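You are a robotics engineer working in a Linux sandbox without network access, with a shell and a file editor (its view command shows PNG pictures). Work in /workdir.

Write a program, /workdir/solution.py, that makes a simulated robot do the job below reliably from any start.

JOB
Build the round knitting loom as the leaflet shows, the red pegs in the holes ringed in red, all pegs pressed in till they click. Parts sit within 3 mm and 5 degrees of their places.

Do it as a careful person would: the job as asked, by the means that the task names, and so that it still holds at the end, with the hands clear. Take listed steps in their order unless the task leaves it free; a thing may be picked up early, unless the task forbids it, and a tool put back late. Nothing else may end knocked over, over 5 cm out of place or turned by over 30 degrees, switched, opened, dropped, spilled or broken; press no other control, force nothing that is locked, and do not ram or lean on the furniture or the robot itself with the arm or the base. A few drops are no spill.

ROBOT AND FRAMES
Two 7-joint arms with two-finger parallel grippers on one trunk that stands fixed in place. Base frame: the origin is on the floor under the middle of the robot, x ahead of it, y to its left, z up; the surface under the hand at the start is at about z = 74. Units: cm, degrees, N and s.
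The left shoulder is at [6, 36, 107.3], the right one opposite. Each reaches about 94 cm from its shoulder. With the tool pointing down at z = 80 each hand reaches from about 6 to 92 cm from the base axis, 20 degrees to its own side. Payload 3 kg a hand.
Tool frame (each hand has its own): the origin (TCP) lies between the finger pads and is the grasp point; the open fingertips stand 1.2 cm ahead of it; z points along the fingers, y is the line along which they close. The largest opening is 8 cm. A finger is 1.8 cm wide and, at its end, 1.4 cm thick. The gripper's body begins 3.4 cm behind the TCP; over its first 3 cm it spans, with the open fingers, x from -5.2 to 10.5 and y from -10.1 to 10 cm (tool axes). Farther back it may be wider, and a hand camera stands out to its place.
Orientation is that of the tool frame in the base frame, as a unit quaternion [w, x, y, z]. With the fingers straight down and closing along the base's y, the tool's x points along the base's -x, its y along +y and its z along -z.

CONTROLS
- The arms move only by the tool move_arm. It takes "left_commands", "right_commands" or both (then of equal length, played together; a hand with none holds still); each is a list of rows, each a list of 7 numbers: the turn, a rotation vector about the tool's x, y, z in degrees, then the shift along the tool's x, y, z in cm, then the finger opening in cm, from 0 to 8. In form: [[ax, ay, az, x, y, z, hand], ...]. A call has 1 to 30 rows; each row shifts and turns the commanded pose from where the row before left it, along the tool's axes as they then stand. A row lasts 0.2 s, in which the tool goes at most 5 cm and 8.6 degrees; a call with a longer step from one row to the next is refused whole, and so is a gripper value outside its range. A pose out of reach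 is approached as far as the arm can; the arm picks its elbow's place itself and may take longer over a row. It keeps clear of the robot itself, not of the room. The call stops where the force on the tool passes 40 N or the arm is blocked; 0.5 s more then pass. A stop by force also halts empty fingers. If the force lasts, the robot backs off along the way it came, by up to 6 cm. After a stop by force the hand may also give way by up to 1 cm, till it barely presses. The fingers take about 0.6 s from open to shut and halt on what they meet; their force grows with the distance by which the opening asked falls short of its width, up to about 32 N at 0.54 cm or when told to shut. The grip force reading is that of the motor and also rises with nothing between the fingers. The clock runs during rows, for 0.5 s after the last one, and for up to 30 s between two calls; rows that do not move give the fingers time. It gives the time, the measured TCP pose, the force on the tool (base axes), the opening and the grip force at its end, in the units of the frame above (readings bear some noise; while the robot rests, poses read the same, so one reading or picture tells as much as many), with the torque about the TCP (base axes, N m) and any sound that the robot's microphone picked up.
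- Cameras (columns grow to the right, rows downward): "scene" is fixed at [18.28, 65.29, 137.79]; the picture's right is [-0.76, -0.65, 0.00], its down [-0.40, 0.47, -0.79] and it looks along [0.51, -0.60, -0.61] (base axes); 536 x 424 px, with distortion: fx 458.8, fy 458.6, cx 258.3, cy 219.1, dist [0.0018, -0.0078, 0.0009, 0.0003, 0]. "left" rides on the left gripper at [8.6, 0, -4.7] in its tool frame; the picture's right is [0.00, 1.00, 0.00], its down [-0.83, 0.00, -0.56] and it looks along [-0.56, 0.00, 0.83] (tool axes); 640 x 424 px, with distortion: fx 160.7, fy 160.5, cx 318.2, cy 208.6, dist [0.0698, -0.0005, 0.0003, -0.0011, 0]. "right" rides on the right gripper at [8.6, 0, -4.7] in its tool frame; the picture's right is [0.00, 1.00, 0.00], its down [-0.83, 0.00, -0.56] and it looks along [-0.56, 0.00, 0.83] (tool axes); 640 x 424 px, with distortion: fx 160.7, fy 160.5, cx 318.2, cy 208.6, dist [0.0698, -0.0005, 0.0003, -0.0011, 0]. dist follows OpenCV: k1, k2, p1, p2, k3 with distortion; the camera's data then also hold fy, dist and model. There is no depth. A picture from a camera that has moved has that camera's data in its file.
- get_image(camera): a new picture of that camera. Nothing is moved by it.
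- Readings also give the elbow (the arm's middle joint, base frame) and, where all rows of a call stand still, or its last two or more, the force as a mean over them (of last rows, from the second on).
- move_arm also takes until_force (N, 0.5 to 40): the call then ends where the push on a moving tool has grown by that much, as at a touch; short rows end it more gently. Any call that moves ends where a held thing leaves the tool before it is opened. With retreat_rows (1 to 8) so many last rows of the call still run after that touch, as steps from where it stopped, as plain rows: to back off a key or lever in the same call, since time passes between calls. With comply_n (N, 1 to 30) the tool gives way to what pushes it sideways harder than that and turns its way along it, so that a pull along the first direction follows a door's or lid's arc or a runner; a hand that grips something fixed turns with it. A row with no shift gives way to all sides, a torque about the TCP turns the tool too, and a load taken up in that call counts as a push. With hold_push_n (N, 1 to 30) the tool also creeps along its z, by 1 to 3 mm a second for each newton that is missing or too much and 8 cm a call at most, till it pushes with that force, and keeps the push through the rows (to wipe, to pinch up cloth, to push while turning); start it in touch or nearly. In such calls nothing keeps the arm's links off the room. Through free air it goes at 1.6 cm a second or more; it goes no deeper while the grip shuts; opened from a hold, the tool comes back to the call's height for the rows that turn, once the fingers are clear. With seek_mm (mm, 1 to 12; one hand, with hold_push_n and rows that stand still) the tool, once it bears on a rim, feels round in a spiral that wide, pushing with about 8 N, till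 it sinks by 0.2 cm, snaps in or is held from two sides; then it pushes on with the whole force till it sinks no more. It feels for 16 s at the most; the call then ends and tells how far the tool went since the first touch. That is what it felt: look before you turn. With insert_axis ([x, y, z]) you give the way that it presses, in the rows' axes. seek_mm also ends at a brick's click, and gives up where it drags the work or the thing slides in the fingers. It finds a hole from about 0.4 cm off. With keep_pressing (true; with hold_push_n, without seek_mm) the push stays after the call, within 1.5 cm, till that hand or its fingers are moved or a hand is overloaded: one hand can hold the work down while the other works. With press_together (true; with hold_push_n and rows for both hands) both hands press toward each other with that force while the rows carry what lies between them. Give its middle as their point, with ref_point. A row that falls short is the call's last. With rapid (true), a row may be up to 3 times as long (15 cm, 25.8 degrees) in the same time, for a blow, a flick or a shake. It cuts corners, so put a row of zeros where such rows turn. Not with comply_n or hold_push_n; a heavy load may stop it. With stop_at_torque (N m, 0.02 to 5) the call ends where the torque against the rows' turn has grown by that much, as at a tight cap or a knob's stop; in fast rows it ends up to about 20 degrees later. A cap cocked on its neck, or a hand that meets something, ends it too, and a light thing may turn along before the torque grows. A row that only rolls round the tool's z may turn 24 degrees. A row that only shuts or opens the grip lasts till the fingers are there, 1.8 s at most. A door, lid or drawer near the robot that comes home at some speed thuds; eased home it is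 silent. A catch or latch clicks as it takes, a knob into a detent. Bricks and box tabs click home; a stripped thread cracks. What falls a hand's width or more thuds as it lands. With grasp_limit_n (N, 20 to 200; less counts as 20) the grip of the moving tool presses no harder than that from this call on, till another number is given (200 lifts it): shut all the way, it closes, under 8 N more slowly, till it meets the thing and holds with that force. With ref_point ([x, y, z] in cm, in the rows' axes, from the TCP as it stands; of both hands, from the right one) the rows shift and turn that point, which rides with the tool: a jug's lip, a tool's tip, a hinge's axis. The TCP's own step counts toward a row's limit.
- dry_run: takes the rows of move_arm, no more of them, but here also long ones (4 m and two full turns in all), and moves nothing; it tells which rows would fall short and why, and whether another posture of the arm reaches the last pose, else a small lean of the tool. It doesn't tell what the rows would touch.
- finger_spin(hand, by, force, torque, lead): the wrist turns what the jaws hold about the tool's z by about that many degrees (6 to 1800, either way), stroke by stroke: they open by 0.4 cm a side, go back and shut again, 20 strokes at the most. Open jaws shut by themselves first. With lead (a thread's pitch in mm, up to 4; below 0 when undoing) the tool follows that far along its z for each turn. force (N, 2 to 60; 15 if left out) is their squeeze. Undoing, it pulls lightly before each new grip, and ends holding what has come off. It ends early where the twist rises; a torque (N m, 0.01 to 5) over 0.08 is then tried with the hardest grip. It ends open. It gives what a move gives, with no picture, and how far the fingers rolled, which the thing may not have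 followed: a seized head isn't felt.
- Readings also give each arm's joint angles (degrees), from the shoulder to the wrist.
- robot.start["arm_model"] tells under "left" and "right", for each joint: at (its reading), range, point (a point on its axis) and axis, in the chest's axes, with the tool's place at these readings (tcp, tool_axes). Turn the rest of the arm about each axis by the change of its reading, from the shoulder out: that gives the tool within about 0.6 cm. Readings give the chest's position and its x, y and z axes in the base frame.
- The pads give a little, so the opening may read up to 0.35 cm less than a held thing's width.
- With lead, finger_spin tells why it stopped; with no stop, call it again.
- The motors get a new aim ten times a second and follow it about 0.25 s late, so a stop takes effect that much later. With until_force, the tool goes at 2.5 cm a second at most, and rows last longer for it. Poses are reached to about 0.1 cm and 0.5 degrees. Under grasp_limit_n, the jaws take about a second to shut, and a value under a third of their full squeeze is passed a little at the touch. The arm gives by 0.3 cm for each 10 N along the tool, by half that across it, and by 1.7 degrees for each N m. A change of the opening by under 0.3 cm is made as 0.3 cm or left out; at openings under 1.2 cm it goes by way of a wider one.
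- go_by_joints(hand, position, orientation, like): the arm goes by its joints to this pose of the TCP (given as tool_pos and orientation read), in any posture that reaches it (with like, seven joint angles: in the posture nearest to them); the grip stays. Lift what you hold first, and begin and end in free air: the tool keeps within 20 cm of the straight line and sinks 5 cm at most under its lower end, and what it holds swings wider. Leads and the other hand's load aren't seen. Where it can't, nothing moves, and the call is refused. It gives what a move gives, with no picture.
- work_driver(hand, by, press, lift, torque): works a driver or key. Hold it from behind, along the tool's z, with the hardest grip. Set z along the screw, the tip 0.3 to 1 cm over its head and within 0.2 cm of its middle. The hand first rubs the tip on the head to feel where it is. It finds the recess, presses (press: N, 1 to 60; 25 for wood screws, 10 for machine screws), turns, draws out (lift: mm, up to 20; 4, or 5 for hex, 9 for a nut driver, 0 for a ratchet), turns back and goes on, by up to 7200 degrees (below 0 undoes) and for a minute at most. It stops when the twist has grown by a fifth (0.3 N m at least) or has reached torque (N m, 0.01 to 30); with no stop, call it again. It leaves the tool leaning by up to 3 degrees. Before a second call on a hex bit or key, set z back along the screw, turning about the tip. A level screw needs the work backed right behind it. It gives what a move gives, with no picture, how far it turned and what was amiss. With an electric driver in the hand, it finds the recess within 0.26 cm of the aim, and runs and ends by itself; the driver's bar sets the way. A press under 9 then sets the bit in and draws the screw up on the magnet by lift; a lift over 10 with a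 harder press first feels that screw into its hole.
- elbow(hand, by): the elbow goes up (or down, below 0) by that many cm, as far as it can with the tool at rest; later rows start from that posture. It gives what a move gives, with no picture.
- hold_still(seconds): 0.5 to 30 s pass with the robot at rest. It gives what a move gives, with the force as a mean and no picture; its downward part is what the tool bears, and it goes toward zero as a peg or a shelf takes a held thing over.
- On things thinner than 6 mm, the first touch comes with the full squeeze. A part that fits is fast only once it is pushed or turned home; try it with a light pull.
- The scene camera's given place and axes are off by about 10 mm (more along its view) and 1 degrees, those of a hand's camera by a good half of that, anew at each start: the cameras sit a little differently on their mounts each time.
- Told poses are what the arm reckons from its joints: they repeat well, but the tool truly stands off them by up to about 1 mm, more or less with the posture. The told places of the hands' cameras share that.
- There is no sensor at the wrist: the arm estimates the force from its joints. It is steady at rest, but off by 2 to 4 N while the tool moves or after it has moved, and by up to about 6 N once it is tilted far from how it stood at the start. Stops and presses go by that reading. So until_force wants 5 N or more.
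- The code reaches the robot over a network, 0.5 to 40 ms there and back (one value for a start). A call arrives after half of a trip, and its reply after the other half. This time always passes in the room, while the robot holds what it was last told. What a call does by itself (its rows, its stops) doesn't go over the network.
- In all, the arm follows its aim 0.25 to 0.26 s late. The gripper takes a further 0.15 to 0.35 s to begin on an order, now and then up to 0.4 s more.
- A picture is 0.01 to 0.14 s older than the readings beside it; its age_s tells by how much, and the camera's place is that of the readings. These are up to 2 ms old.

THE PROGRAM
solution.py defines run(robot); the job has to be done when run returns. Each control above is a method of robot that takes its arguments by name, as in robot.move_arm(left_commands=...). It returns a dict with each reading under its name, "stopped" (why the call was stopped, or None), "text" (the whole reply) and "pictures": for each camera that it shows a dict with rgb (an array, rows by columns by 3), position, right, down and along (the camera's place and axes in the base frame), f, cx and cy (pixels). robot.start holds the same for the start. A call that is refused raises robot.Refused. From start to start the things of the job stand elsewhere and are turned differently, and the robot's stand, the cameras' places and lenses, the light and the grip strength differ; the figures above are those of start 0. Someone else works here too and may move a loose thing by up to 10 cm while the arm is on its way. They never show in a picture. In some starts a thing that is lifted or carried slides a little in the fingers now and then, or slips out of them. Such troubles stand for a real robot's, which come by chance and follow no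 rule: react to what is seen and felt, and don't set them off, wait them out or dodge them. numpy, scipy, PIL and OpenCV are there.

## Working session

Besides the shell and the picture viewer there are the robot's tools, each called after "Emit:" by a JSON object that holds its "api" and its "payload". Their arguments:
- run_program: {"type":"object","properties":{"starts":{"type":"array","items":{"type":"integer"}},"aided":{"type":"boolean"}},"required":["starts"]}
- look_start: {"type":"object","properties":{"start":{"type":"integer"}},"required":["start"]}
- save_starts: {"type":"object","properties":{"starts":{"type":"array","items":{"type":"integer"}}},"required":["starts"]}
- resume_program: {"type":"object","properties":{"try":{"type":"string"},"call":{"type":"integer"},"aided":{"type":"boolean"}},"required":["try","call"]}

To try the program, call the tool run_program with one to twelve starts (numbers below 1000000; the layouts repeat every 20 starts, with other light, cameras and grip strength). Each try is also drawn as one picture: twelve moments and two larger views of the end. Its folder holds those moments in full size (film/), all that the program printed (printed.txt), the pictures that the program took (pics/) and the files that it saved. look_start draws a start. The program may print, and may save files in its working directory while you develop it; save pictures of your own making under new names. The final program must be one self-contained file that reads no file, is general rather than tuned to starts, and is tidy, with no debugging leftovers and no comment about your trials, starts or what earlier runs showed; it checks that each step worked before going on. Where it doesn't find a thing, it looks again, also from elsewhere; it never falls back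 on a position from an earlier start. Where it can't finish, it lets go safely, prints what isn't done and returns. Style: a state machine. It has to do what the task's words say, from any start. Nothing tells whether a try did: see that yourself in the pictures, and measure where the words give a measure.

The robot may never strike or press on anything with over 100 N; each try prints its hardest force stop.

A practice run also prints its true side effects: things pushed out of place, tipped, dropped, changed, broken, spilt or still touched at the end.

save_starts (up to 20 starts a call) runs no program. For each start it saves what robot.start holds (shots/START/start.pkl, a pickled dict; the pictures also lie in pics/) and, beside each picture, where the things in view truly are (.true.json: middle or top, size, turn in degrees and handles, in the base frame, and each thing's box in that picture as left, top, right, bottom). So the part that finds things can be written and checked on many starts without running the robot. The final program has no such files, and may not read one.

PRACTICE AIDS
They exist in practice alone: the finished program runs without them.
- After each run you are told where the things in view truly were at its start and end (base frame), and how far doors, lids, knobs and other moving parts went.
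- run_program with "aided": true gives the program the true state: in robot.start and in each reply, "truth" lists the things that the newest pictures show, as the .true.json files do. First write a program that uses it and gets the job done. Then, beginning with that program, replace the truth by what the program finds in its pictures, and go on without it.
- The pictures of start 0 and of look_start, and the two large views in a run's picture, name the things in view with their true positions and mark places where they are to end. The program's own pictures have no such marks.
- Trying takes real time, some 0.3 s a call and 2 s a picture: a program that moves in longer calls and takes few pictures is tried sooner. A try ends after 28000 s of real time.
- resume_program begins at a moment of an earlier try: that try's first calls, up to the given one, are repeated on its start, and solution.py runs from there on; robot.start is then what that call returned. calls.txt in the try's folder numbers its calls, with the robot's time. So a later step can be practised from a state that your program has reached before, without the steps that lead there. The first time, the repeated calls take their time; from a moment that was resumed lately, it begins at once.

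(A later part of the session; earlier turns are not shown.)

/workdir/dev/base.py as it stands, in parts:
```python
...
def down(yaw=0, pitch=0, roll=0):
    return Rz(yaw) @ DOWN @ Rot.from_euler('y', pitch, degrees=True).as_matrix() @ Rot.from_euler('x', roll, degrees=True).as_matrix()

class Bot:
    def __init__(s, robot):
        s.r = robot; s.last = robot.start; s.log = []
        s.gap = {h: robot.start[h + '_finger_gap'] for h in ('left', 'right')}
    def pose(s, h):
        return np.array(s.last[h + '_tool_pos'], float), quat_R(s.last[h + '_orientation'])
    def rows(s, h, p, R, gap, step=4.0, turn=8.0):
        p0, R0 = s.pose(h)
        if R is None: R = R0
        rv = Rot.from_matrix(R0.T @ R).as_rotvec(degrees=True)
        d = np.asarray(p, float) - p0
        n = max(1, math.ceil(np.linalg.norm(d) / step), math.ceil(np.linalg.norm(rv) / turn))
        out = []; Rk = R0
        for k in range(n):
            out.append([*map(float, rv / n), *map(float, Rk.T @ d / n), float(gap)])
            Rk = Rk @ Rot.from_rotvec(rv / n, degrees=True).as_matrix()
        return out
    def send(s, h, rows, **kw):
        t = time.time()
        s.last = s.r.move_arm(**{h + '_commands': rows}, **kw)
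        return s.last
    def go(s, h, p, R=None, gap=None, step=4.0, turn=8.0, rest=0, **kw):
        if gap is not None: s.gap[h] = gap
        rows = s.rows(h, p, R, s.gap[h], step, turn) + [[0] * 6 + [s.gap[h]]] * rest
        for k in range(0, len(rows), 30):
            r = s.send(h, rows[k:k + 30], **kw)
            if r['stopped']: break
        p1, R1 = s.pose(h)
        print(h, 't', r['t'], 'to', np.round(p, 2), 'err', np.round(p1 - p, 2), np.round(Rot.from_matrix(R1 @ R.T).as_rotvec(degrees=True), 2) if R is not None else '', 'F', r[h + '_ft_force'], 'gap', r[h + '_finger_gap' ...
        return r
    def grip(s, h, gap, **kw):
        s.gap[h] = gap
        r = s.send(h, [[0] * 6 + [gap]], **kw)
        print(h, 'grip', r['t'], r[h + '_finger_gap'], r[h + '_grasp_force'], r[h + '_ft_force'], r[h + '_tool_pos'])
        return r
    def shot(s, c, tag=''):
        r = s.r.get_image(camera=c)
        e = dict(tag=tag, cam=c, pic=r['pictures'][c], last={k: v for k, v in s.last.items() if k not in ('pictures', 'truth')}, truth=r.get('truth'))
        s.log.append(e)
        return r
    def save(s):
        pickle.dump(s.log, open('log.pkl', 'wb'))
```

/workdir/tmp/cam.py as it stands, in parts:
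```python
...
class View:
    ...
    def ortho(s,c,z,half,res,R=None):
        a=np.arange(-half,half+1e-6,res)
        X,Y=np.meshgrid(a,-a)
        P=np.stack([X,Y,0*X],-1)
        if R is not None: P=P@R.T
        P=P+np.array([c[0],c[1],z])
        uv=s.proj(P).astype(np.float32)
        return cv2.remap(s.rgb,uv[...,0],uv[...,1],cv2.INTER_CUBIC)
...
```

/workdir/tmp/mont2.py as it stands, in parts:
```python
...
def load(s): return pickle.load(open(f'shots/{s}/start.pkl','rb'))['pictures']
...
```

```bash
cd /workdir; cat > dev/exp3.py <<'E'
def show(r, names=('loom base ring',)):
    print([(t['centre'], t['yaw'], t['tilt'], t['foot_top_z']) for t in r['truth'] if t['name'] in names][:1])
def brief(r):
    print(r['t'], r['right_tool_pos'], r['right_ft_force'], r['right_finger_gap'], {k: v for k, v in r.items() if 'left' not in k and 'right' not in k and 'chest' not in k and k not in ('truth', 'text', 'pictures', 't')})
def run(robot):
    b = Bot(robot)
    r = b.send('right', [[0, 0, 0, 0, 0, 0.1, 0], [0] * 7, [0] * 7]); brief(r)
    show(b.shot('right', 'in'), ('loom peg',))
    r = b.send('right', [[0] * 7] * 15, hold_push_n=30); brief(r); print(r['text'])
    show(b.shot('right', 'in'), ('loom peg',))
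    for k in range(8):
        r = b.send('right', [[0, 0, 0, 0, 0, 0.3, 0], [0] * 7, [0] * 7])
        brief(r)
        if r['stopped']: print(r['text']); break
    show(b.shot('right', 'in'), ('loom peg',))
    b.save()
E
cat dev/base.py dev/exp3.py > solution.py
```

```text
(no output)
```

Emit:
{"api": "resume_program", "payload": {"try": "003_start0", "call": 48, "aided": true}}

```text
start 0: the program ran to its end; ended at 56 s after 9 calls; force stops 1, the hardest at 40 N; side effects: loom rim is still touched; loom peg is still touched; picture: runs/005_start0/film.png
truly, at the start (base frame, cm): loom base ring middle [66.0, 5.8, 75.4], turned -121.0 degrees; quarter rim middle [54.2, 36.6, 76.0], turned -95.0 degrees; quarter rim middle [61.2, 36.0, 76.0], turned -95.0 degrees; quarter rim middle [68.2, 35.5, 76.0], turned -95.0 degrees; quarter rim middle [82.0, 41.1, 75.7], turned 153.0 degrees; loom peg middle [60.9, -16.8, 77.9], turned -93.0 degrees; loom peg middle [65.7, -17.1, 77.9], turned -93.0 degrees; loom peg middle [70.5, -17.4, 77.9], turned -93.0 degrees; loom peg middle [75.3, -17.7, 77.9], turned -93.0 degrees; loom peg middle [75.0, -22.5, 77.9], turned -93.0 degrees; loom peg middle [60.6, -21.6, 77.9], turned -93.0 degrees; loom peg middle [65.4, -21.9, 77.9], turned -93.0 degrees; loom peg middle [70.2, -22.2, 77.9], turned -93.0 degrees; loom peg middle [69.9, -27.0, 77.9], turned -93.0 degrees; loom peg middle [74.7, -27.3, 77.9], turned -93.0 degrees; loom peg middle [60.3, -26.4, 77.9], turned -93.0 degrees
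truly, at the end (base frame, cm): loom base ring middle [66.1, 5.9, 75.4], turned -121.0 degrees; quarter rim middle [73.5, 7.7, 76.5], turned -76.0 degrees; quarter rim middle [61.2, 36.0, 76.0], turned -95.0 degrees; quarter rim middle [68.2, 35.5, 76.0], turned -95.0 degrees; quarter rim middle [82.0, 41.1, 75.7], turned 153.0 degrees; loom peg middle [74.2, 3.0, 78.2], turned -21.0 degrees; loom peg middle [65.7, -17.1, 77.9], turned -93.0 degrees; loom peg middle [70.5, -17.4, 77.9], turned -93.0 degrees; loom peg middle [75.3, -17.7, 77.9], turned -93.0 degrees; loom peg middle [75.0, -22.5, 77.9], turned -93.0 degrees; loom peg middle [60.6, -21.6, 77.9], turned -93.0 degrees; loom peg middle [65.4, -21.9, 77.9], turned -93.0 degrees; loom peg middle [70.2, -22.2, 77.9], turned -93.0 degrees; loom peg middle [69.9, -27.0, 77.9], turned -93.0 degrees; loom peg middle [74.7, -27.3, 77.9], turned -93.0 degrees; loom peg middle [60.3, -26.4, 77.9], turned -93.0 degrees
8] [-9.8, -6.8, 29.7] 1.23 {'stopped': None}
t: 52.1
left_tool_pos: [50.14, 40.0, 100.08]
left_orientation: [0.0, 0.002, 1.0, 0.002]
left_ft_force: [-0.7, -0.6, 0.1]
left_mean force: [-0.54, -0.48, 0.19]
left_torque: [0.18, 0.0, -0.07]
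left_finger_gap: 5.39
left_grasp_force: 0.0
left_joint angles: [20.4, -13.5, -25.4, 143.5, -7.9, 49.0, 0.6]
left_elbow: [7.1, 39.4, 139.79]
right_tool_pos: [74.15, 3.15, 79.38]
right_orientation: [0.007, -0.576, 0.818, 0.003]
right_ft_force: [-9.8, -6.8, 29.7]
right_mean force: [-9.54, -6.61, 26.54]
right_torque: [0.07, 0.07, 0.11]
right_finger_gap: 1.23
right_grasp_force: 32.2
right_joint angles: [19.9, 68.4, 18.6, 53.2, -19.4, 60.2, -33.7]
right_elbow: [35.39, -22.61, 111.69]
right joints allow a turn about the tool's z of: [160.0, -180.0]
chest position: [-0.11, -0.01, 107.3]
chest axes: [[1.0, 0.0, 0.001], [0.0, 1.0, 0.0002], [-0.001, -0.0002, 1.0]]
[([74.1, 3.0, 78.2], -20.0, 3, [74.9, 81.4])]
53.2 [74.17, 3.23, 78.75] [-5.8, -2.0, 23.8] 1.23 {'stopped': None}
54.3 [74.19, 3.22, 78.74] [-8.4, -3.5, 28.8] 1.23 {'stopped': None}
55.4 [74.2, 3.27, 78.58] [-8.0, -3.0, 31.4] 1.23 {'stopped': None}
56.4 [74.28, 3.35, 78.57] [-0.5, -1.0, 3.1] 1.23 {'stopped': 'stopped in row 3 (right hand): the force on the tool passed its limit at 40 N (the readings are from after the stop); the commanded pose is now the measured one', 'stops so far': '1, the hardest at 40 N'}
t: 56.4
left_tool_pos: [50.23, 40.01, 100.04]
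left_orientation: [0.0, 0.002, 1.0, 0.002]
left_ft_force: [-1.5, -1.7, 0.4]
left_mean force: [-0.39, -1.3, -0.9]
left_torque: [0.22, -0.21, -0.16]
left_finger_gap: 5.39
left_grasp_force: 0.0
left_joint angles: [20.4, -13.5, -25.4, 143.5, -7.9, 49.0, 0.6]
left_elbow: [7.1, 39.4, 139.79]
right_tool_pos: [74.28, 3.35, 78.57]
right_orientation: [0.006, -0.576, 0.818, 0.004]
right_ft_force: [-0.5, -1.0, 3.1]
right_mean force: [-12.17, -5.64, 36.91]
right_torque: [-0.02, -0.12, 0.03]
right_finger_gap: 1.23
right_grasp_force: 32.0
right_joint angles: [20.4, 69.9, 18.3, 51.2, -19.2, 60.6, -33.8]
right_elbow: [35.4, -22.3, 110.81]
right joints allow a turn about the tool's z of: [160.0, -180.0]
chest position: [0.01, 0.02, 107.33]
chest axes: [[1.0, 0.0, 0.0], [0.0, 1.0, 0.0], [0.0, 0.0, 1.0]]
stops so far: 1, the hardest at 40 N
stopped in row 3 (right hand): the force on the tool passed its limit at 40 N (the readings are from after the stop); the commanded pose is now the measured one
[([74.2, 3.0, 78.2], -21.0, 2, [74.9, 81.4])]
```

```bash
cd /workdir/tmp; cat > z.py <<'E'
from cam import *
L=pickle.load(open('../runs/003_start0/log.pkl','rb'))
print([(i,e['tag'],e['cam']) for i,e in enumerate(L)])
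L5=pickle.load(open('../runs/005_start0/log.pkl','rb'))
def cr(e,x0,y0,w,h,f): return cv2.resize(e['pic']['rgb'][y0:y0+h,x0:x0+w],None,fx=f,fy=f,interpolation=cv2.INTER_CUBIC)
a=np.hstack([cr(L[11],245,190,160,140,3.5),cr(L5[0],245,190,160,140,3.5),cr(L[8],245,190,160,140,3.5)])
b=np.hstack([cr(L[4],110,50,420,280,2),cr(L[6],110,0,420,280,2)])
save('o',np.vstack([a,b]))
E
python3 z.py
```

```text
[(0, 'pre', 'left'), (1, 'held', 'left'), (2, 'held', 'left'), (3, 'over', 'left'), (4, 'over', 'left'), (5, 'down', 'left'), (6, 'after', 'left'), (7, 'pre', 'right'), (8, 'held', 'right'), (9, 'held', 'right'), (10, 'over', 'right'), (11, 'over', 'right'), (12, '', 'scene'), (13, 'in', 'right'), (14, 'after', 'right'), (15, 'after', 'right')]
```

View /workdir/tmp/o.png

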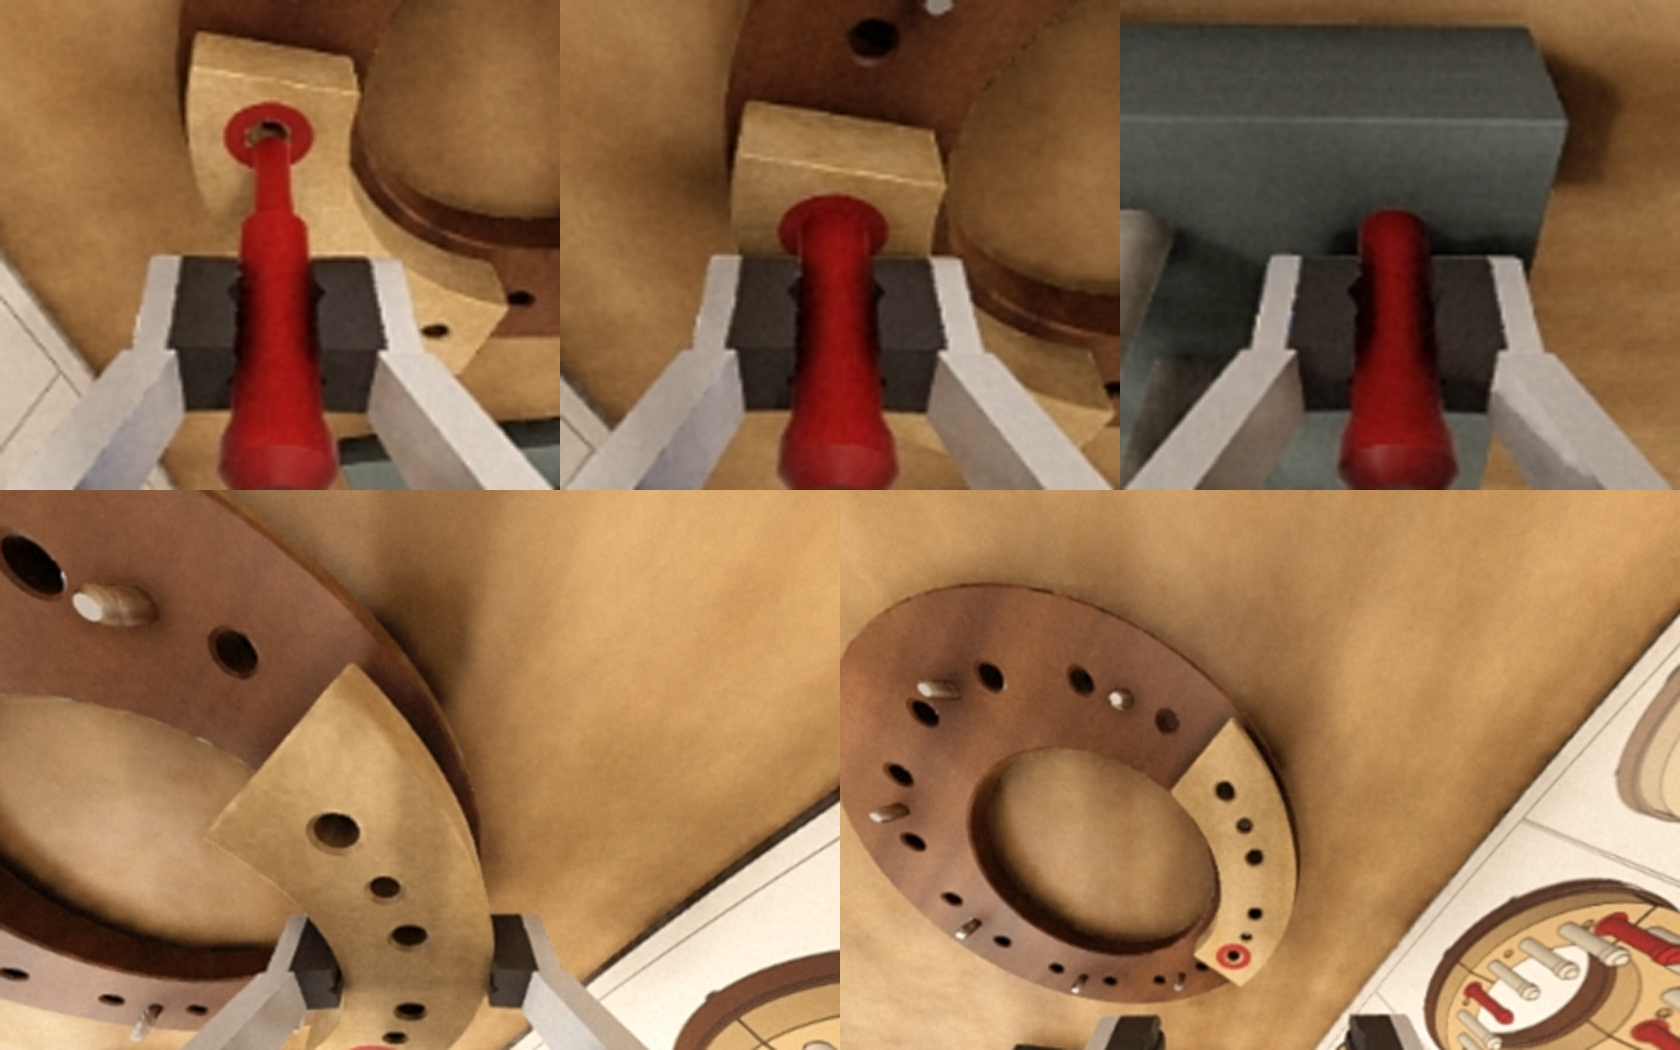

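```bash
cd /workdir; python3 - <<'E'
s=open('dev/base.py').read()
s=s.replace("""        s.gap = {h""","""        s.cmd = {h: s.pose(h) for h in ('left', 'right')}
        s.gap = {h""")
s=s.replace("""        p0, R0 = s.pose(h)
        if R is None: R = R0
""","""        p0, R0 = s.cmd[h]
        if R is None: R = R0
        s.cmd[h] = (np.asarray(p, float), R)
""")
s=s.replace("""        return s.last
    def go""","""        if s.last['stopped']: s.cmd[h] = s.pose(h)
        x = {k: v for k, v in s.last.items() if 'left' not in k and 'right' not in k and 'chest' not in k and k not in ('truth', 'text', 'pictures', 't') and v}
        if x: print('   >>>', x)
        return s.last
    def go""")
s=s.replace(", r['stopped'], list(r.get('pictures', {})))",")")
open('dev/base.py','w').write(s)
E
cat > dev/exp4.py <<'E'
def polar(c, r, a, z):
    return np.array([c[0] + r * math.cos(math.radians(a)), c[1] + r * math.sin(math.radians(a)), z])
def show(r, p):
    t = min(r['truth'], key=lambda t: np.linalg.norm(np.array(t['centre']) - p))
    print('TRUTH', t)
def run(robot):
    b = Bot(robot)
    c = np.array([66.02, 5.87]); yaw = -121.07
    for src, a, o in (([54.2, 36.7], yaw, -90), ([61.2, 36.1], yaw + 135, -90)):
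        rc = polar(src, 7.54, -4.7 + 180, 0)
        g = polar(rc, 8.47, -4.7, 76.6)
        b.go('left', g + [0, 0, 8], down(-4.7 + o), gap=5.4)
        b.go('left', g, step=2)
        b.grip('left', 0)
        b.go('left', g + [0, 0, 5], step=2)
        t = polar(c, 8.47, a, 77.1)
        b.go('left', t + [0, 0, 4], down(a / 2 + o))
        b.go('left', t + [0, 0, 4], down(a + o))
        b.go('left', t + [0, 0, 1.7])
        b.go('left', t + [0, 0, 0], step=0.3, rest=2)
        b.go('left', t + [0, 0, -1.0], step=0.2, rest=2)
        b.go('left', t + [0, 0, 0], step=0.3, rest=2)
        b.grip('left', 5.4)
        b.go('left', t + [0, 0, 10]); show(b.shot('left', 'after'), t)
        b.go('left', t + [0, 0, 10], down(-90))
    b.go('left', [50, 40, 100], down(0))
    for p, ha in (([60.9, -16.8, 79.2], yaw - 33.75), ([65.7, -17.1, 79.2], yaw + 11.25), ([70.5, -17.4, 79.2], yaw + 135 - 11.25)):
        p = np.array(p)
        b.go('right', p + [0, 0, 8], down(-3), gap=3.2)
        b.go('right', p, step=2)
        b.grip('right', 0)
        b.go('right', p + [0, 0, 8], step=2)
        t = polar(c, 8.5, ha, 79.4)
        R = down((ha + 180) % 180 - 90)
        b.go('right', t + [0, 0, 8], R)
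        b.go('right', t + [0, 0, 3.1])
        b.go('right', t, step=0.3, rest=2)
        b.go('right', t + [0, 0, -0.5], step=0.1, rest=2)
        b.go('right', t + [0, 0, -1.0], step=0.1, rest=2)
        b.go('right', t + [0, 0, 0], step=0.3, rest=2)
        b.go('right', t + [0, 0, 0.3], step=0.3, rest=2)
        b.go('right', t + [0, 0, 0], step=0.3, rest=2)
        b.grip('right', 3.2)
        b.go('right', t + [0, 0, 8]); show(b.shot('right', 'after'), t)
    b.save()
E
cat dev/base.py dev/exp4.py > solution.py
```

```text
(no output)
```

Emit:
{"api": "run_program", "payload": {"starts": [0], "aided": true}}

```text
start 0: the program ran to its end; ended at 110 s after 74 calls; force stops 0; side effects: none; picture: runs/006_start0/film.png
truly, at the start (base frame, cm): loom base ring middle [66.0, 5.8, 75.4], turned -121.0 degrees; quarter rim middle [54.2, 36.6, 76.0], turned -95.0 degrees; quarter rim middle [61.2, 36.0, 76.0], turned -95.0 degrees; quarter rim middle [68.2, 35.5, 76.0], turned -95.0 degrees; quarter rim middle [82.0, 41.1, 75.7], turned 153.0 degrees; loom peg middle [60.9, -16.8, 77.9], turned -93.0 degrees; loom peg middle [65.7, -17.1, 77.9], turned -93.0 degrees; loom peg middle [70.5, -17.4, 77.9], turned -93.0 degrees; loom peg middle [75.3, -17.7, 77.9], turned -93.0 degrees; loom peg middle [75.0, -22.5, 77.9], turned -93.0 degrees; loom peg middle [60.6, -21.6, 77.9], turned -93.0 degrees; loom peg middle [65.4, -21.9, 77.9], turned -93.0 degrees; loom peg middle [70.2, -22.2, 77.9], turned -93.0 degrees; loom peg middle [69.9, -27.0, 77.9], turned -93.0 degrees; loom peg middle [74.7, -27.3, 77.9], turned -93.0 degrees; loom peg middle [60.3, -26.4, 77.9], turned -93.0 degrees
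truly, at the end (base frame, cm): loom base ring middle [65.9, 5.7, 75.4], turned -121.0 degrees; quarter rim middle [62.0, -0.8, 76.5], turned 149.0 degrees; quarter rim middle [73.3, 7.4, 76.5], turned -76.0 degrees; quarter rim middle [68.2, 35.5, 76.0], turned -95.0 degrees; quarter rim middle [82.0, 41.1, 75.7], turned 153.0 degrees; loom peg middle [58.2, 2.1, 78.2], turned -156.0 degrees; loom peg middle [63.0, -2.3, 78.2], turned -111.0 degrees; loom peg middle [74.4, 6.0, 78.2], turned -178.0 degrees; loom peg middle [75.3, -17.7, 77.9], turned -93.0 degrees; loom peg middle [75.0, -22.5, 77.9], turned -93.0 degrees; loom peg middle [60.6, -21.6, 77.9], turned -93.0 degrees; loom peg middle [65.4, -21.9, 77.9], turned -93.0 degrees; loom peg middle [70.2, -22.2, 77.9], turned -93.0 degrees; loom peg middle [69.9, -27.0, 77.9], turned -93.0 degrees; loom peg middle [74.7, -27.3, 77.9], turned -93.0 degrees; loom peg middle [60.3, -26.4, 77.9], turned -93.0 degrees
   0.   0.24] F [0.0, -1.0, -0.8] gap 1.23 32.0
right t 75.3 to [63.14 -2.13 82.5 ] err [-0.04 -0.05  0.04]  F [0.7, -0.3, 0.1] gap 1.23 32.3
right t 78.4 to [63.14 -2.13 79.4 ] err [-0.09 -0.02  0.63]  F [-4.5, -4.5, 12.5] gap 1.23 31.7
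   >>> {'heard': 'snap'}
right t 80.3 to [63.14 -2.13 78.9 ] err [-0.08 -0.04  0.49]  F [-3.0, -3.1, 8.1] gap 1.23 32.4
right t 82.2 to [63.14 -2.13 78.4 ] err [-0.06 -0.03  0.98]  F [-6.8, -5.5, 17.4] gap 1.23 31.9
right t 83.9 to [63.14 -2.13 79.4 ] err [-0.07 -0.04  0.  ]  F [1.1, -0.4, -2.7] gap 1.23 32.5
right t 85.0 to [63.14 -2.13 79.7 ] err [-0.08 -0.01 -0.05]  F [1.2, -0.2, -3.6] gap 1.23 32.1
right t 86.1 to [63.14 -2.13 79.4 ] err [-0.06 -0.04 -0.01]  F [0.9, -2.0, -3.6] gap 1.23 32.0
right grip 87.2 3.23 0.0 [1.1, -1.1, -1.7] [63.07, -2.18, 79.5]
right t 88.1 to [63.14 -2.13 87.4 ] err [-0.1  -0.05  0.05]  F [0.1, -0.3, -2.1] gap 3.23 0.1
TRUTH {'name': 'loom peg', 'centre': [63.1, -2.2, 78.2], 'size': [1.6, 1.6, 6.5], 'yaw': -110.0, 'tilt': 1, 'foot_top_z': [74.9, 81.4]}
right t 89.7 to [ 70.5 -17.4  87.2] err [-0.01 -0.04  0.07] [0.   0.   0.14] F [1.2, -0.3, -1.6] gap 3.23 0.1
right t 91.0 to [ 70.5 -17.4  79.2] err [-0.1  -0.01  0.06]  F [0.8, -0.7, 0.2] gap 3.23 0.0
right grip 92.3 1.23 31.9 [1.0, -0.5, 0.1] [70.4, -17.42, 79.24]
right t 93.7 to [ 70.5 -17.4  87.2] err [-0.07 -0.03  0.06]  F [0.8, -0.5, -2.0] gap 1.23 31.9
right t 96.5 to [74.51  6.27 87.4 ] err [-0.11  0.    0.  ] [ 0.08 -0.08  0.32] F [0.8, -0.6, -1.0] gap 1.23 32.0
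right t 97.5 to [74.51  6.27 82.5 ] err [-0.1  -0.03  0.02]  F [0.3, -0.9, -0.2] gap 1.23 32.4
right t 100.6 to [74.51  6.27 79.4 ] err [-0.08  0.07  0.77]  F [-2.1, 0.2, 10.2] gap 1.23 32.0
   >>> {'heard': 'snap'}
right t 102.5 to [74.51  6.27 78.9 ] err [-0.09  0.05  0.66]  F [-0.2, 2.1, 7.6] gap 1.23 31.8
right t 104.4 to [74.51  6.27 78.4 ] err [-0.09  0.08  1.05]  F [-1.2, -1.2, 13.2] gap 1.23 32.0
right t 106.1 to [74.51  6.27 79.4 ] err [-0.11 -0.06  0.07]  F [2.9, 0.1, -1.0] gap 1.23 32.1
right t 107.2 to [74.51  6.27 79.7 ] err [-0.08 -0.02 -0.03]  F [0.7, -1.2, -3.4] gap 1.23 31.1
right t 108.3 to [74.51  6.27 79.4 ] err [-0.12 -0.08  0.05]  F [2.9, -0.7, -0.9] gap 1.23 32.4
right grip 109.6 3.23 0.1 [1.2, -0.6, -0.1] [74.39, 6.19, 79.46]
right t 110.5 to [74.51  6.27 87.4 ] err [-0.05 -0.04  0.01]  F [0.8, -0.2, -0.8] gap 3.23 0.0
TRUTH {'name': 'loom peg', 'centre': [74.4, 6.0, 78.2], 'size': [1.6, 1.6, 6.5], 'yaw': -178.0, 'tilt': 0, 'foot_top_z': [74.9, 81.4]}
```

```bash
cd /workdir; cut -c1-200 runs/006_start0/printed.txt | head -42
```

```text
left t 2.9 to [55.13 36.62 84.6 ] err [-0.02 -0.03  0.02] [-0.17 -0.16 -0.24] F [0.0, -1.2, 1.8] gap 5.4 0.0
left t 4.2 to [55.13 36.62 76.6 ] err [ 0.03  0.01 -0.07]  F [-0.7, -0.6, 0.0] gap 5.4 0.0
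left grip 5.8 3.89 32.0 [-0.4, -1.4, 0.2] [55.17, 36.65, 76.55]
left t 6.9 to [55.13 36.62 81.6 ] err [-0.02 -0.03 -0.1 ]  F [-0.2, 0.5, -1.1] gap 3.89 32.2
left t 9.4 to [61.65 -1.38 81.1 ] err [ 0.08 -0.05  0.03] [-0.14  0.08  0.19] F [0.0, 0.2, -1.1] gap 3.89 31.6
left t 11.5 to [61.65 -1.38 81.1 ] err [ 0.1   0.06 -0.02] [-0.11  0.03  0.22] F [-1.0, -1.5, 0.2] gap 3.89 31.6
left t 12.2 to [61.65 -1.38 78.8 ] err [ 0.08 -0.02  0.08]  F [-1.4, -1.4, 0.7] gap 3.89 32.2
left t 14.3 to [61.65 -1.38 77.1 ] err [ 0.08 -0.01  0.  ]  F [-1.8, -0.3, 1.8] gap 3.89 32.5
left t 16.2 to [61.65 -1.38 76.1 ] err [ 0.1  -0.09  0.95]  F [-7.9, 2.6, 18.6] gap 3.89 32.0
left t 17.9 to [61.65 -1.38 77.1 ] err [ 0.05 -0.04 -0.03]  F [-1.5, -1.6, 1.8] gap 3.89 32.3
left grip 19.2 5.39 0.1 [-1.7, -0.8, 1.6] [61.7, -1.42, 77.07]
left t 20.4 to [61.65 -1.38 87.1 ] err [ 0.02  0.04 -0.07]  F [-0.5, -0.2, -0.2] gap 5.39 0.0
TRUTH {'name': 'quarter rim', 'centre': [62.1, -0.6, 76.5], 'size': [14.6, 5.7, 1.6], 'yaw': 148.0, 'tilt': 0, 'foot_top_z': [75.7, 77.3]}
left t 24.1 to [61.65 -1.38 87.1 ] err [ 0.02 -0.05 -0.03] [0.16 0.   0.16] F [-1.1, -0.1, -0.1] gap 5.39 0.1
left t 26.6 to [62.13 36.02 84.6 ] err [ 0.01 -0.02 -0.03] [-0.16  0.01 -0.08] F [-0.6, -1.6, 0.3] gap 5.39 0.0
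left t 27.9 to [62.13 36.02 76.6 ] err [-0.04 -0.01  0.03]  F [-1.0, -0.4, 0.9] gap 5.39 0.0
left grip 29.5 3.89 32.7 [-1.5, -0.7, 1.6] [62.1, 36.0, 76.55]
left t 30.6 to [62.13 36.02 81.6 ] err [-0.03  0.02  0.01]  F [0.2, -0.5, -1.3] gap 3.89 31.6
left t 32.7 to [74.24  7.91 81.1 ] err [ 0.08 -0.03  0.04] [-0.01  0.16  0.01] F [-1.0, 0.0, -1.9] gap 3.89 31.5
left t 33.4 to [74.24  7.91 81.1 ] err [ 0.04  0.04 -0.02] [-0.09  0.07 -0.12] F [-1.2, -0.9, 0.5] gap 3.89 32.3
left t 34.2 to [74.24  7.91 78.8 ] err [0.03 0.03 0.  ]  F [-2.2, -0.6, -0.9] gap 3.89 32.2
left t 36.3 to [74.24  7.91 77.1 ] err [-0.01  0.01  0.01]  F [-1.5, -0.6, 2.3] gap 3.89 32.1
left t 38.2 to [74.24  7.91 76.1 ] err [ 0.03 -0.02  0.93]  F [-10.3, 2.0, 18.9] gap 3.89 32.2
left t 39.9 to [74.24  7.91 77.1 ] err [-0.01  0.01  0.01]  F [-1.2, -1.9, 0.7] gap 3.89 32.0
left grip 41.0 5.39 0.1 [-1.0, -2.0, 1.4] [74.23, 7.92, 77.12]
left t 42.1 to [74.24  7.91 87.1 ] err [ 0.03  0.05 -0.07]  F [-1.5, -1.4, -0.6] gap 5.39 0.1
TRUTH {'name': 'quarter rim', 'centre': [73.4, 7.7, 76.5], 'size': [14.6, 5.7, 1.6], 'yaw': -76.0, 'tilt': 0, 'foot_top_z': [75.7, 77.3]}
left t 43.0 to [74.24  7.91 87.1 ] err [0.02 0.01 0.02] [-0.    0.16 -0.  ] F [-0.4, 0.3, 0.6] gap 5.39 0.1
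left t 46.0 to [ 50  40 100] err [-0.03 -0.01 -0.02] [ 0.   -0.11  0.46] F [-0.4, -1.6, -1.0] gap 5.39 0.0
right t 47.7 to [ 60.9 -16.8  87.2] err [-0.06 -0.01  0.02] [ 0.01  0.23 -0.09] F [0.7, -0.1, -0.7] gap 3.25 0.1
right t 49.0 to [ 60.9 -16.8  79.2] err [-0.03  0.01  0.04]  F [0.9, -0.2, -0.2] gap 3.25 0.0
right grip 50.1 1.23 31.7 [0.6, -0.8, -1.6] [60.85, -16.8, 79.2]
right t 51.4 to [ 60.9 -16.8  87.2] err [-0.07 -0.04  0.01]  F [0.6, -0.3, -1.9] gap 1.23 32.3
right t 53.6 to [58.33  2.25 87.4 ] err [-0.07 -0.03  0.08] [0.  0.  0.4] F [1.0, -1.6, -0.9] gap 1.23 31.4
right t 54.5 to [58.33  2.25 82.5 ] err [-0.04  0.01  0.12]  F [1.0, -0.1, -0.8] gap 1.23 32.0
right t 57.6 to [58.33  2.25 79.4 ] err [-0.01  0.08  0.69]  F [-0.8, -1.5, 10.6] gap 1.23 32.2
   >>> {'heard': 'snap'}
right t 59.5 to [58.33  2.25 78.9 ] err [-0.01  0.08  0.46]  F [0.3, -0.7, 7.6] gap 1.23 31.6
right t 61.4 to [58.33  2.25 78.4 ] err [0.01 0.09 0.95]  F [-3.2, -3.5, 17.3] gap 1.23 31.8
right t 63.1 to [58.33  2.25 79.4 ] err [-0.04 -0.02 -0.01]  F [1.7, -0.9, -2.5] gap 1.23 31.6
right t 64.2 to [58.33  2.25 79.7 ] err [-0.06 -0.01 -0.03]  F [1.4, 0.3, -2.7] gap 1.23 32.1
right t 65.3 to [58.33  2.25 79.4 ] err [-0.1  -0.03  0.01]  F [-0.2, -0.2, -2.4] gap 1.23 31.9
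```

```bash
cd /workdir; grep -n "46.0 s" runs/006_start0/calls.txt; cat > dev/exp5.py <<'E'
def polar(c, r, a, z):
    return np.array([c[0] + r * math.cos(math.radians(a)), c[1] + r * math.sin(math.radians(a)), z])
def show(r, p):
    t = min(r['truth'], key=lambda t: np.linalg.norm(np.array(t['centre']) - p))
    print('TRUTH', t['centre'], t['tilt'])
def run(robot):
    b = Bot(robot)
    c = np.array([65.95, 5.8]); yaw = -121.07
    for name, p, ha in (('red in B red hole', [60.9, -16.8, 79.2], yaw + 135 - 33.75), ('white in A red hole', [65.7, -17.1, 79.2], yaw - 33.75), ('white in B at phase-0 red place', [70.5, -17.4, 79.2], yaw + 135 + 11.25), ('red in A white hole', [70.2, -22.2, 79.2], yaw + 11.25)):
        print('=====', name)
        p = np.array(p)
        b.go('right', p + [0, 0, 8], down(-3), gap=3.2)
        b.go('right', p, step=2)
        b.grip('right', 0)
        b.go('right', p + [0, 0, 8], step=2); b.shot('right', name)
        t = polar(c, 8.5, ha, 79.4)
        R = down((ha + 180) % 180 - 90)
        b.go('right', t + [0, 0, 8], R)
        b.go('right', t + [0, 0, 3.1])
        b.go('right', t, step=0.3, rest=2)
        b.go('right', t + [0, 0, -0.8], step=0.1, rest=2)
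        b.go('right', t + [0, 0, 0.6], step=0.3, rest=2)
        b.go('right', t + [0, 0, 0], step=0.3, rest=2)
        b.grip('right', 3.2)
        b.go('right', t + [0, 0, 8]); show(b.shot('right', 'after'), t)
    b.save()
E
cat dev/base.py dev/exp5.py > solution.py
```

```text
29:29 46.0 s move_arm
```

Emit:
{"api": "resume_program", "payload": {"try": "006_start0", "call": 29, "aided": true}}

```text
start 0: the program ran to its end; ended at 125 s after 56 calls; force stops 0; side effects: none; picture: runs/007_start0/film.png
truly, at the start (base frame, cm): loom base ring middle [66.0, 5.8, 75.4], turned -121.0 degrees; quarter rim middle [54.2, 36.6, 76.0], turned -95.0 degrees; quarter rim middle [61.2, 36.0, 76.0], turned -95.0 degrees; quarter rim middle [68.2, 35.5, 76.0], turned -95.0 degrees; quarter rim middle [82.0, 41.1, 75.7], turned 153.0 degrees; loom peg middle [60.9, -16.8, 77.9], turned -93.0 degrees; loom peg middle [65.7, -17.1, 77.9], turned -93.0 degrees; loom peg middle [70.5, -17.4, 77.9], turned -93.0 degrees; loom peg middle [75.3, -17.7, 77.9], turned -93.0 degrees; loom peg middle [75.0, -22.5, 77.9], turned -93.0 degrees; loom peg middle [60.6, -21.6, 77.9], turned -93.0 degrees; loom peg middle [65.4, -21.9, 77.9], turned -93.0 degrees; loom peg middle [70.2, -22.2, 77.9], turned -93.0 degrees; loom peg middle [69.9, -27.0, 77.9], turned -93.0 degrees; loom peg middle [74.7, -27.3, 77.9], turned -93.0 degrees; loom peg middle [60.3, -26.4, 77.9], turned -93.0 degrees
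truly, at the end (base frame, cm): loom base ring middle [66.0, 5.8, 75.4], turned -121.0 degrees; quarter rim middle [62.0, -0.7, 76.5], turned 149.0 degrees; quarter rim middle [73.3, 7.6, 76.5], turned -76.0 degrees; quarter rim middle [68.2, 35.5, 76.0], turned -95.0 degrees; quarter rim middle [82.0, 41.1, 75.7], turned 153.0 degrees; loom peg middle [73.9, 2.9, 78.2], turned -20.0 degrees; loom peg middle [58.2, 2.2, 78.2], turned -156.0 degrees; loom peg middle [73.4, 8.3, 80.6], turned -153.0 degrees; loom peg middle [75.3, -17.7, 77.9], turned -94.0 degrees; loom peg middle [75.0, -22.5, 77.9], turned -94.0 degrees; loom peg middle [60.6, -21.6, 77.9], turned -93.0 degrees; loom peg middle [65.4, -21.9, 77.9], turned -94.0 degrees; loom peg middle [70.2, -22.2, 77.9], turned -89.0 degrees; loom peg middle [69.9, -27.0, 77.9], turned -93.0 degrees; loom peg middle [74.7, -27.3, 77.9], turned -93.0 degrees; loom peg middle [60.3, -26.4, 77.9], turned -94.0 degrees
3 0.1 [2.4, -1.0, -1.5] [58.24, 2.21, 79.57]
right t 86.2 to [58.26  2.18 87.4 ] err [-0.06  0.01  0.1 ]  F [0.6, -0.4, -2.5] gap 3.23 0.0
TRUTH [58.2, 2.2, 78.2] 0
===== white in B at phase-0 red place
right t 88.4 to [ 70.5 -17.4  87.2] err [0.02 0.04 0.11] [0.   0.   0.36] F [1.2, -0.2, -1.2] gap 3.23 0.1
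right t 89.7 to [ 70.5 -17.4  79.2] err [0.01 0.06 0.16]  F [0.9, -0.8, -1.8] gap 3.23 0.1
right grip 90.8 1.23 31.7 [1.5, -1.1, -1.8] [70.44, -17.41, 79.34]
right t 92.1 to [ 70.5 -17.4  87.2] err [-0.02  0.02  0.08]  F [2.8, -0.5, -1.4] gap 1.23 32.3
right t 94.4 to [73.64  9.42 87.4 ] err [-0.21 -1.01  0.15] [0.  0.  2.4] F [0.6, 0.2, -1.3] gap 1.23 32.3
right t 95.5 to [73.64  9.42 82.5 ] err [-0.3  -1.07  0.21]  F [0.2, -0.8, -1.0] gap 1.23 31.4
right t 97.5 to [73.64  9.42 79.4 ] err [-0.26 -1.03  2.52]  F [-2.3, -1.9, 16.9] gap 1.23 31.7
right t 100.0 to [73.64  9.42 78.6 ] err [-0.19 -0.98  3.3 ]  F [-3.6, -2.8, 27.5] gap 1.23 31.9
right t 102.0 to [73.64  9.42 80.  ] err [-0.27 -1.04  1.88]  F [1.2, 0.6, 7.9] gap 1.23 32.2
right t 103.3 to [73.64  9.42 79.4 ] err [-0.26 -1.03  2.47]  F [-1.6, -1.4, 17.0] gap 1.23 32.1
right grip 104.8 3.23 0.1 [0.7, -0.7, -0.7] [73.38, 8.37, 81.87]
right t 105.7 to [73.64  9.42 87.4 ] err [-0.46 -1.16  1.27]  F [0.8, -1.2, -1.4] gap 3.23 0.0
TRUTH [73.4, 8.3, 80.6] 0
===== red in A white hole
right t 108.0 to [ 70.2 -22.2  87.2] err [ 0.79 -1.22  1.27] [ 0.11 -0.23  2.31] F [0.3, 1.0, -0.4] gap 3.23 0.1
right t 109.3 to [ 70.2 -22.2  79.2] err [ 1.15 -1.1   3.16]  F [-5.1, -1.0, 33.2] gap 3.21 0.1
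right grip 110.4 0.0 24.1 [-0.8, 11.6, 34.8] [71.45, -22.53, 82.53]
right t 111.7 to [ 70.2 -22.2  87.2] err [ 0.82 -1.27  1.19]  F [0.4, -0.8, -1.5] gap 0.0 24.2
right t 113.4 to [63.07 -2.2  87.4 ] err [ 0.03 -1.62  1.23] [0.  0.  2.1] F [0.4, -0.5, -1.7] gap 0.0 23.8
right t 114.3 to [63.07 -2.2  82.5 ] err [ 0.06 -1.57  1.22]  F [0.7, -0.4, -1.4] gap 0.0 24.6
right t 117.4 to [63.07 -2.2  79.4 ] err [ 0.09 -1.56  1.22]  F [0.3, -0.8, -1.3] gap 0.0 24.1
right t 119.9 to [63.07 -2.2  78.6 ] err [ 0.11 -1.55  1.29]  F [1.4, -0.5, -0.8] gap 0.0 24.0
right t 121.8 to [63.07 -2.2  80.  ] err [ 0.07 -1.57  1.24]  F [0.5, -0.4, -1.7] gap 0.0 24.2
right t 123.1 to [63.07 -2.2  79.4 ] err [ 0.05 -1.58  1.26]  F [1.1, -0.1, 0.5] gap 0.0 24.5
right grip 124.4 3.2 0.1 [1.1, -0.1, 0.5] [63.12, -3.78, 80.66]
right t 125.3 to [63.07 -2.2  87.4 ] err [ 0.02 -1.51  1.28]  F [0.6, -0.2, -0.8] gap 3.2 0.1
TRUTH [62.0, -0.7, 76.5] 0
```

```bash
cd /workdir; grep -E "=====|>>>|TRUTH| 79\.4 | 78\.6 | 80\.  " runs/007_start0/printed.txt | cut -c1-150
```

```text
===== red in B red hole
right t 58.0 to [73.95  2.92 79.4 ] err [0.01 0.   0.1 ]  F [0.6, -0.9, -0.5] gap 1.23 32.2
right t 60.5 to [73.95  2.92 78.6 ] err [0.06 0.02 0.89]  F [-2.4, -2.7, 12.0] gap 1.23 32.5
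right t 62.4 to [73.95  2.92 80.  ] err [0.02 0.   0.13]  F [-0.1, -1.1, -1.1] gap 1.23 31.9
right t 63.7 to [73.95  2.92 79.4 ] err [ 0.02 -0.01  0.14]  F [0.8, -0.8, -1.9] gap 1.23 31.8
TRUTH [74.0, 2.9, 78.2] 0
===== white in A red hole
right t 78.5 to [58.26  2.18 79.4 ] err [0.01 0.06 0.14]  F [1.2, -0.8, 0.3] gap 1.23 32.5
right t 81.0 to [58.26  2.18 78.6 ] err [0.03 0.07 0.83]  F [-1.4, -3.2, 12.9] gap 1.23 32.3
right t 82.9 to [58.26  2.18 80.  ] err [-0.02  0.04  0.13]  F [1.6, -1.3, -1.6] gap 1.23 32.0
right t 84.2 to [58.26  2.18 79.4 ] err [-0.02  0.03  0.17]  F [2.2, -1.5, -1.3] gap 1.23 31.9
TRUTH [58.2, 2.2, 78.2] 0
===== white in B at phase-0 red place
right t 97.5 to [73.64  9.42 79.4 ] err [-0.26 -1.03  2.52]  F [-2.3, -1.9, 16.9] gap 1.23 31.7
right t 100.0 to [73.64  9.42 78.6 ] err [-0.19 -0.98  3.3 ]  F [-3.6, -2.8, 27.5] gap 1.23 31.9
right t 102.0 to [73.64  9.42 80.  ] err [-0.27 -1.04  1.88]  F [1.2, 0.6, 7.9] gap 1.23 32.2
right t 103.3 to [73.64  9.42 79.4 ] err [-0.26 -1.03  2.47]  F [-1.6, -1.4, 17.0] gap 1.23 32.1
TRUTH [73.4, 8.3, 80.6] 0
===== red in A white hole
right t 117.4 to [63.07 -2.2  79.4 ] err [ 0.09 -1.56  1.22]  F [0.3, -0.8, -1.3] gap 0.0 24.1
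right t 119.9 to [63.07 -2.2  78.6 ] err [ 0.11 -1.55  1.29]  F [1.4, -0.5, -0.8] gap 0.0 24.0
right t 121.8 to [63.07 -2.2  80.  ] err [ 0.07 -1.57  1.24]  F [0.5, -0.4, -1.7] gap 0.0 24.2
right t 123.1 to [63.07 -2.2  79.4 ] err [ 0.05 -1.58  1.26]  F [1.1, -0.1, 0.5] gap 0.0 24.5
TRUTH [62.0, -0.7, 76.5] 0
```

```bash
cd /workdir/tmp; cat > grain.py <<'E'
from cam import *
import json
ims=[]
for s in range(20):
    d=pickle.load(open(f'../shots/{s}/start.pkl','rb'))
    t=[t for c in ('left','scene','right') for t in json.load(open(f'../shots/{s}/pics/000_{c}.true.json'))['things'] if t['name']=='loom base ring'][0]
    v=View(d['pictures']['left'])
    o=v.ortho(t['centre'],75.7,12.5,0.09,Rot.from_euler('z',t['yaw'],degrees=True).as_matrix()).astype(np.float32)
    g=o[...,0]*0.6+o[...,1]*0.4
    Y,X=np.mgrid[:g.shape[0],:g.shape[1]]; r=np.hypot(X-139,Y-139)*0.09
    m=np.median(g[(r>7)&(r<10)])
    g=np.clip((g/m-1)*400+128,0,255).astype(np.uint8)
    ims.append(np.dstack([g]*3))
save('o',np.vstack([np.hstack(ims[k:k+5]) for k in range(0,20,5)]))
E
python3 grain.py
```

```text
(no output)
```

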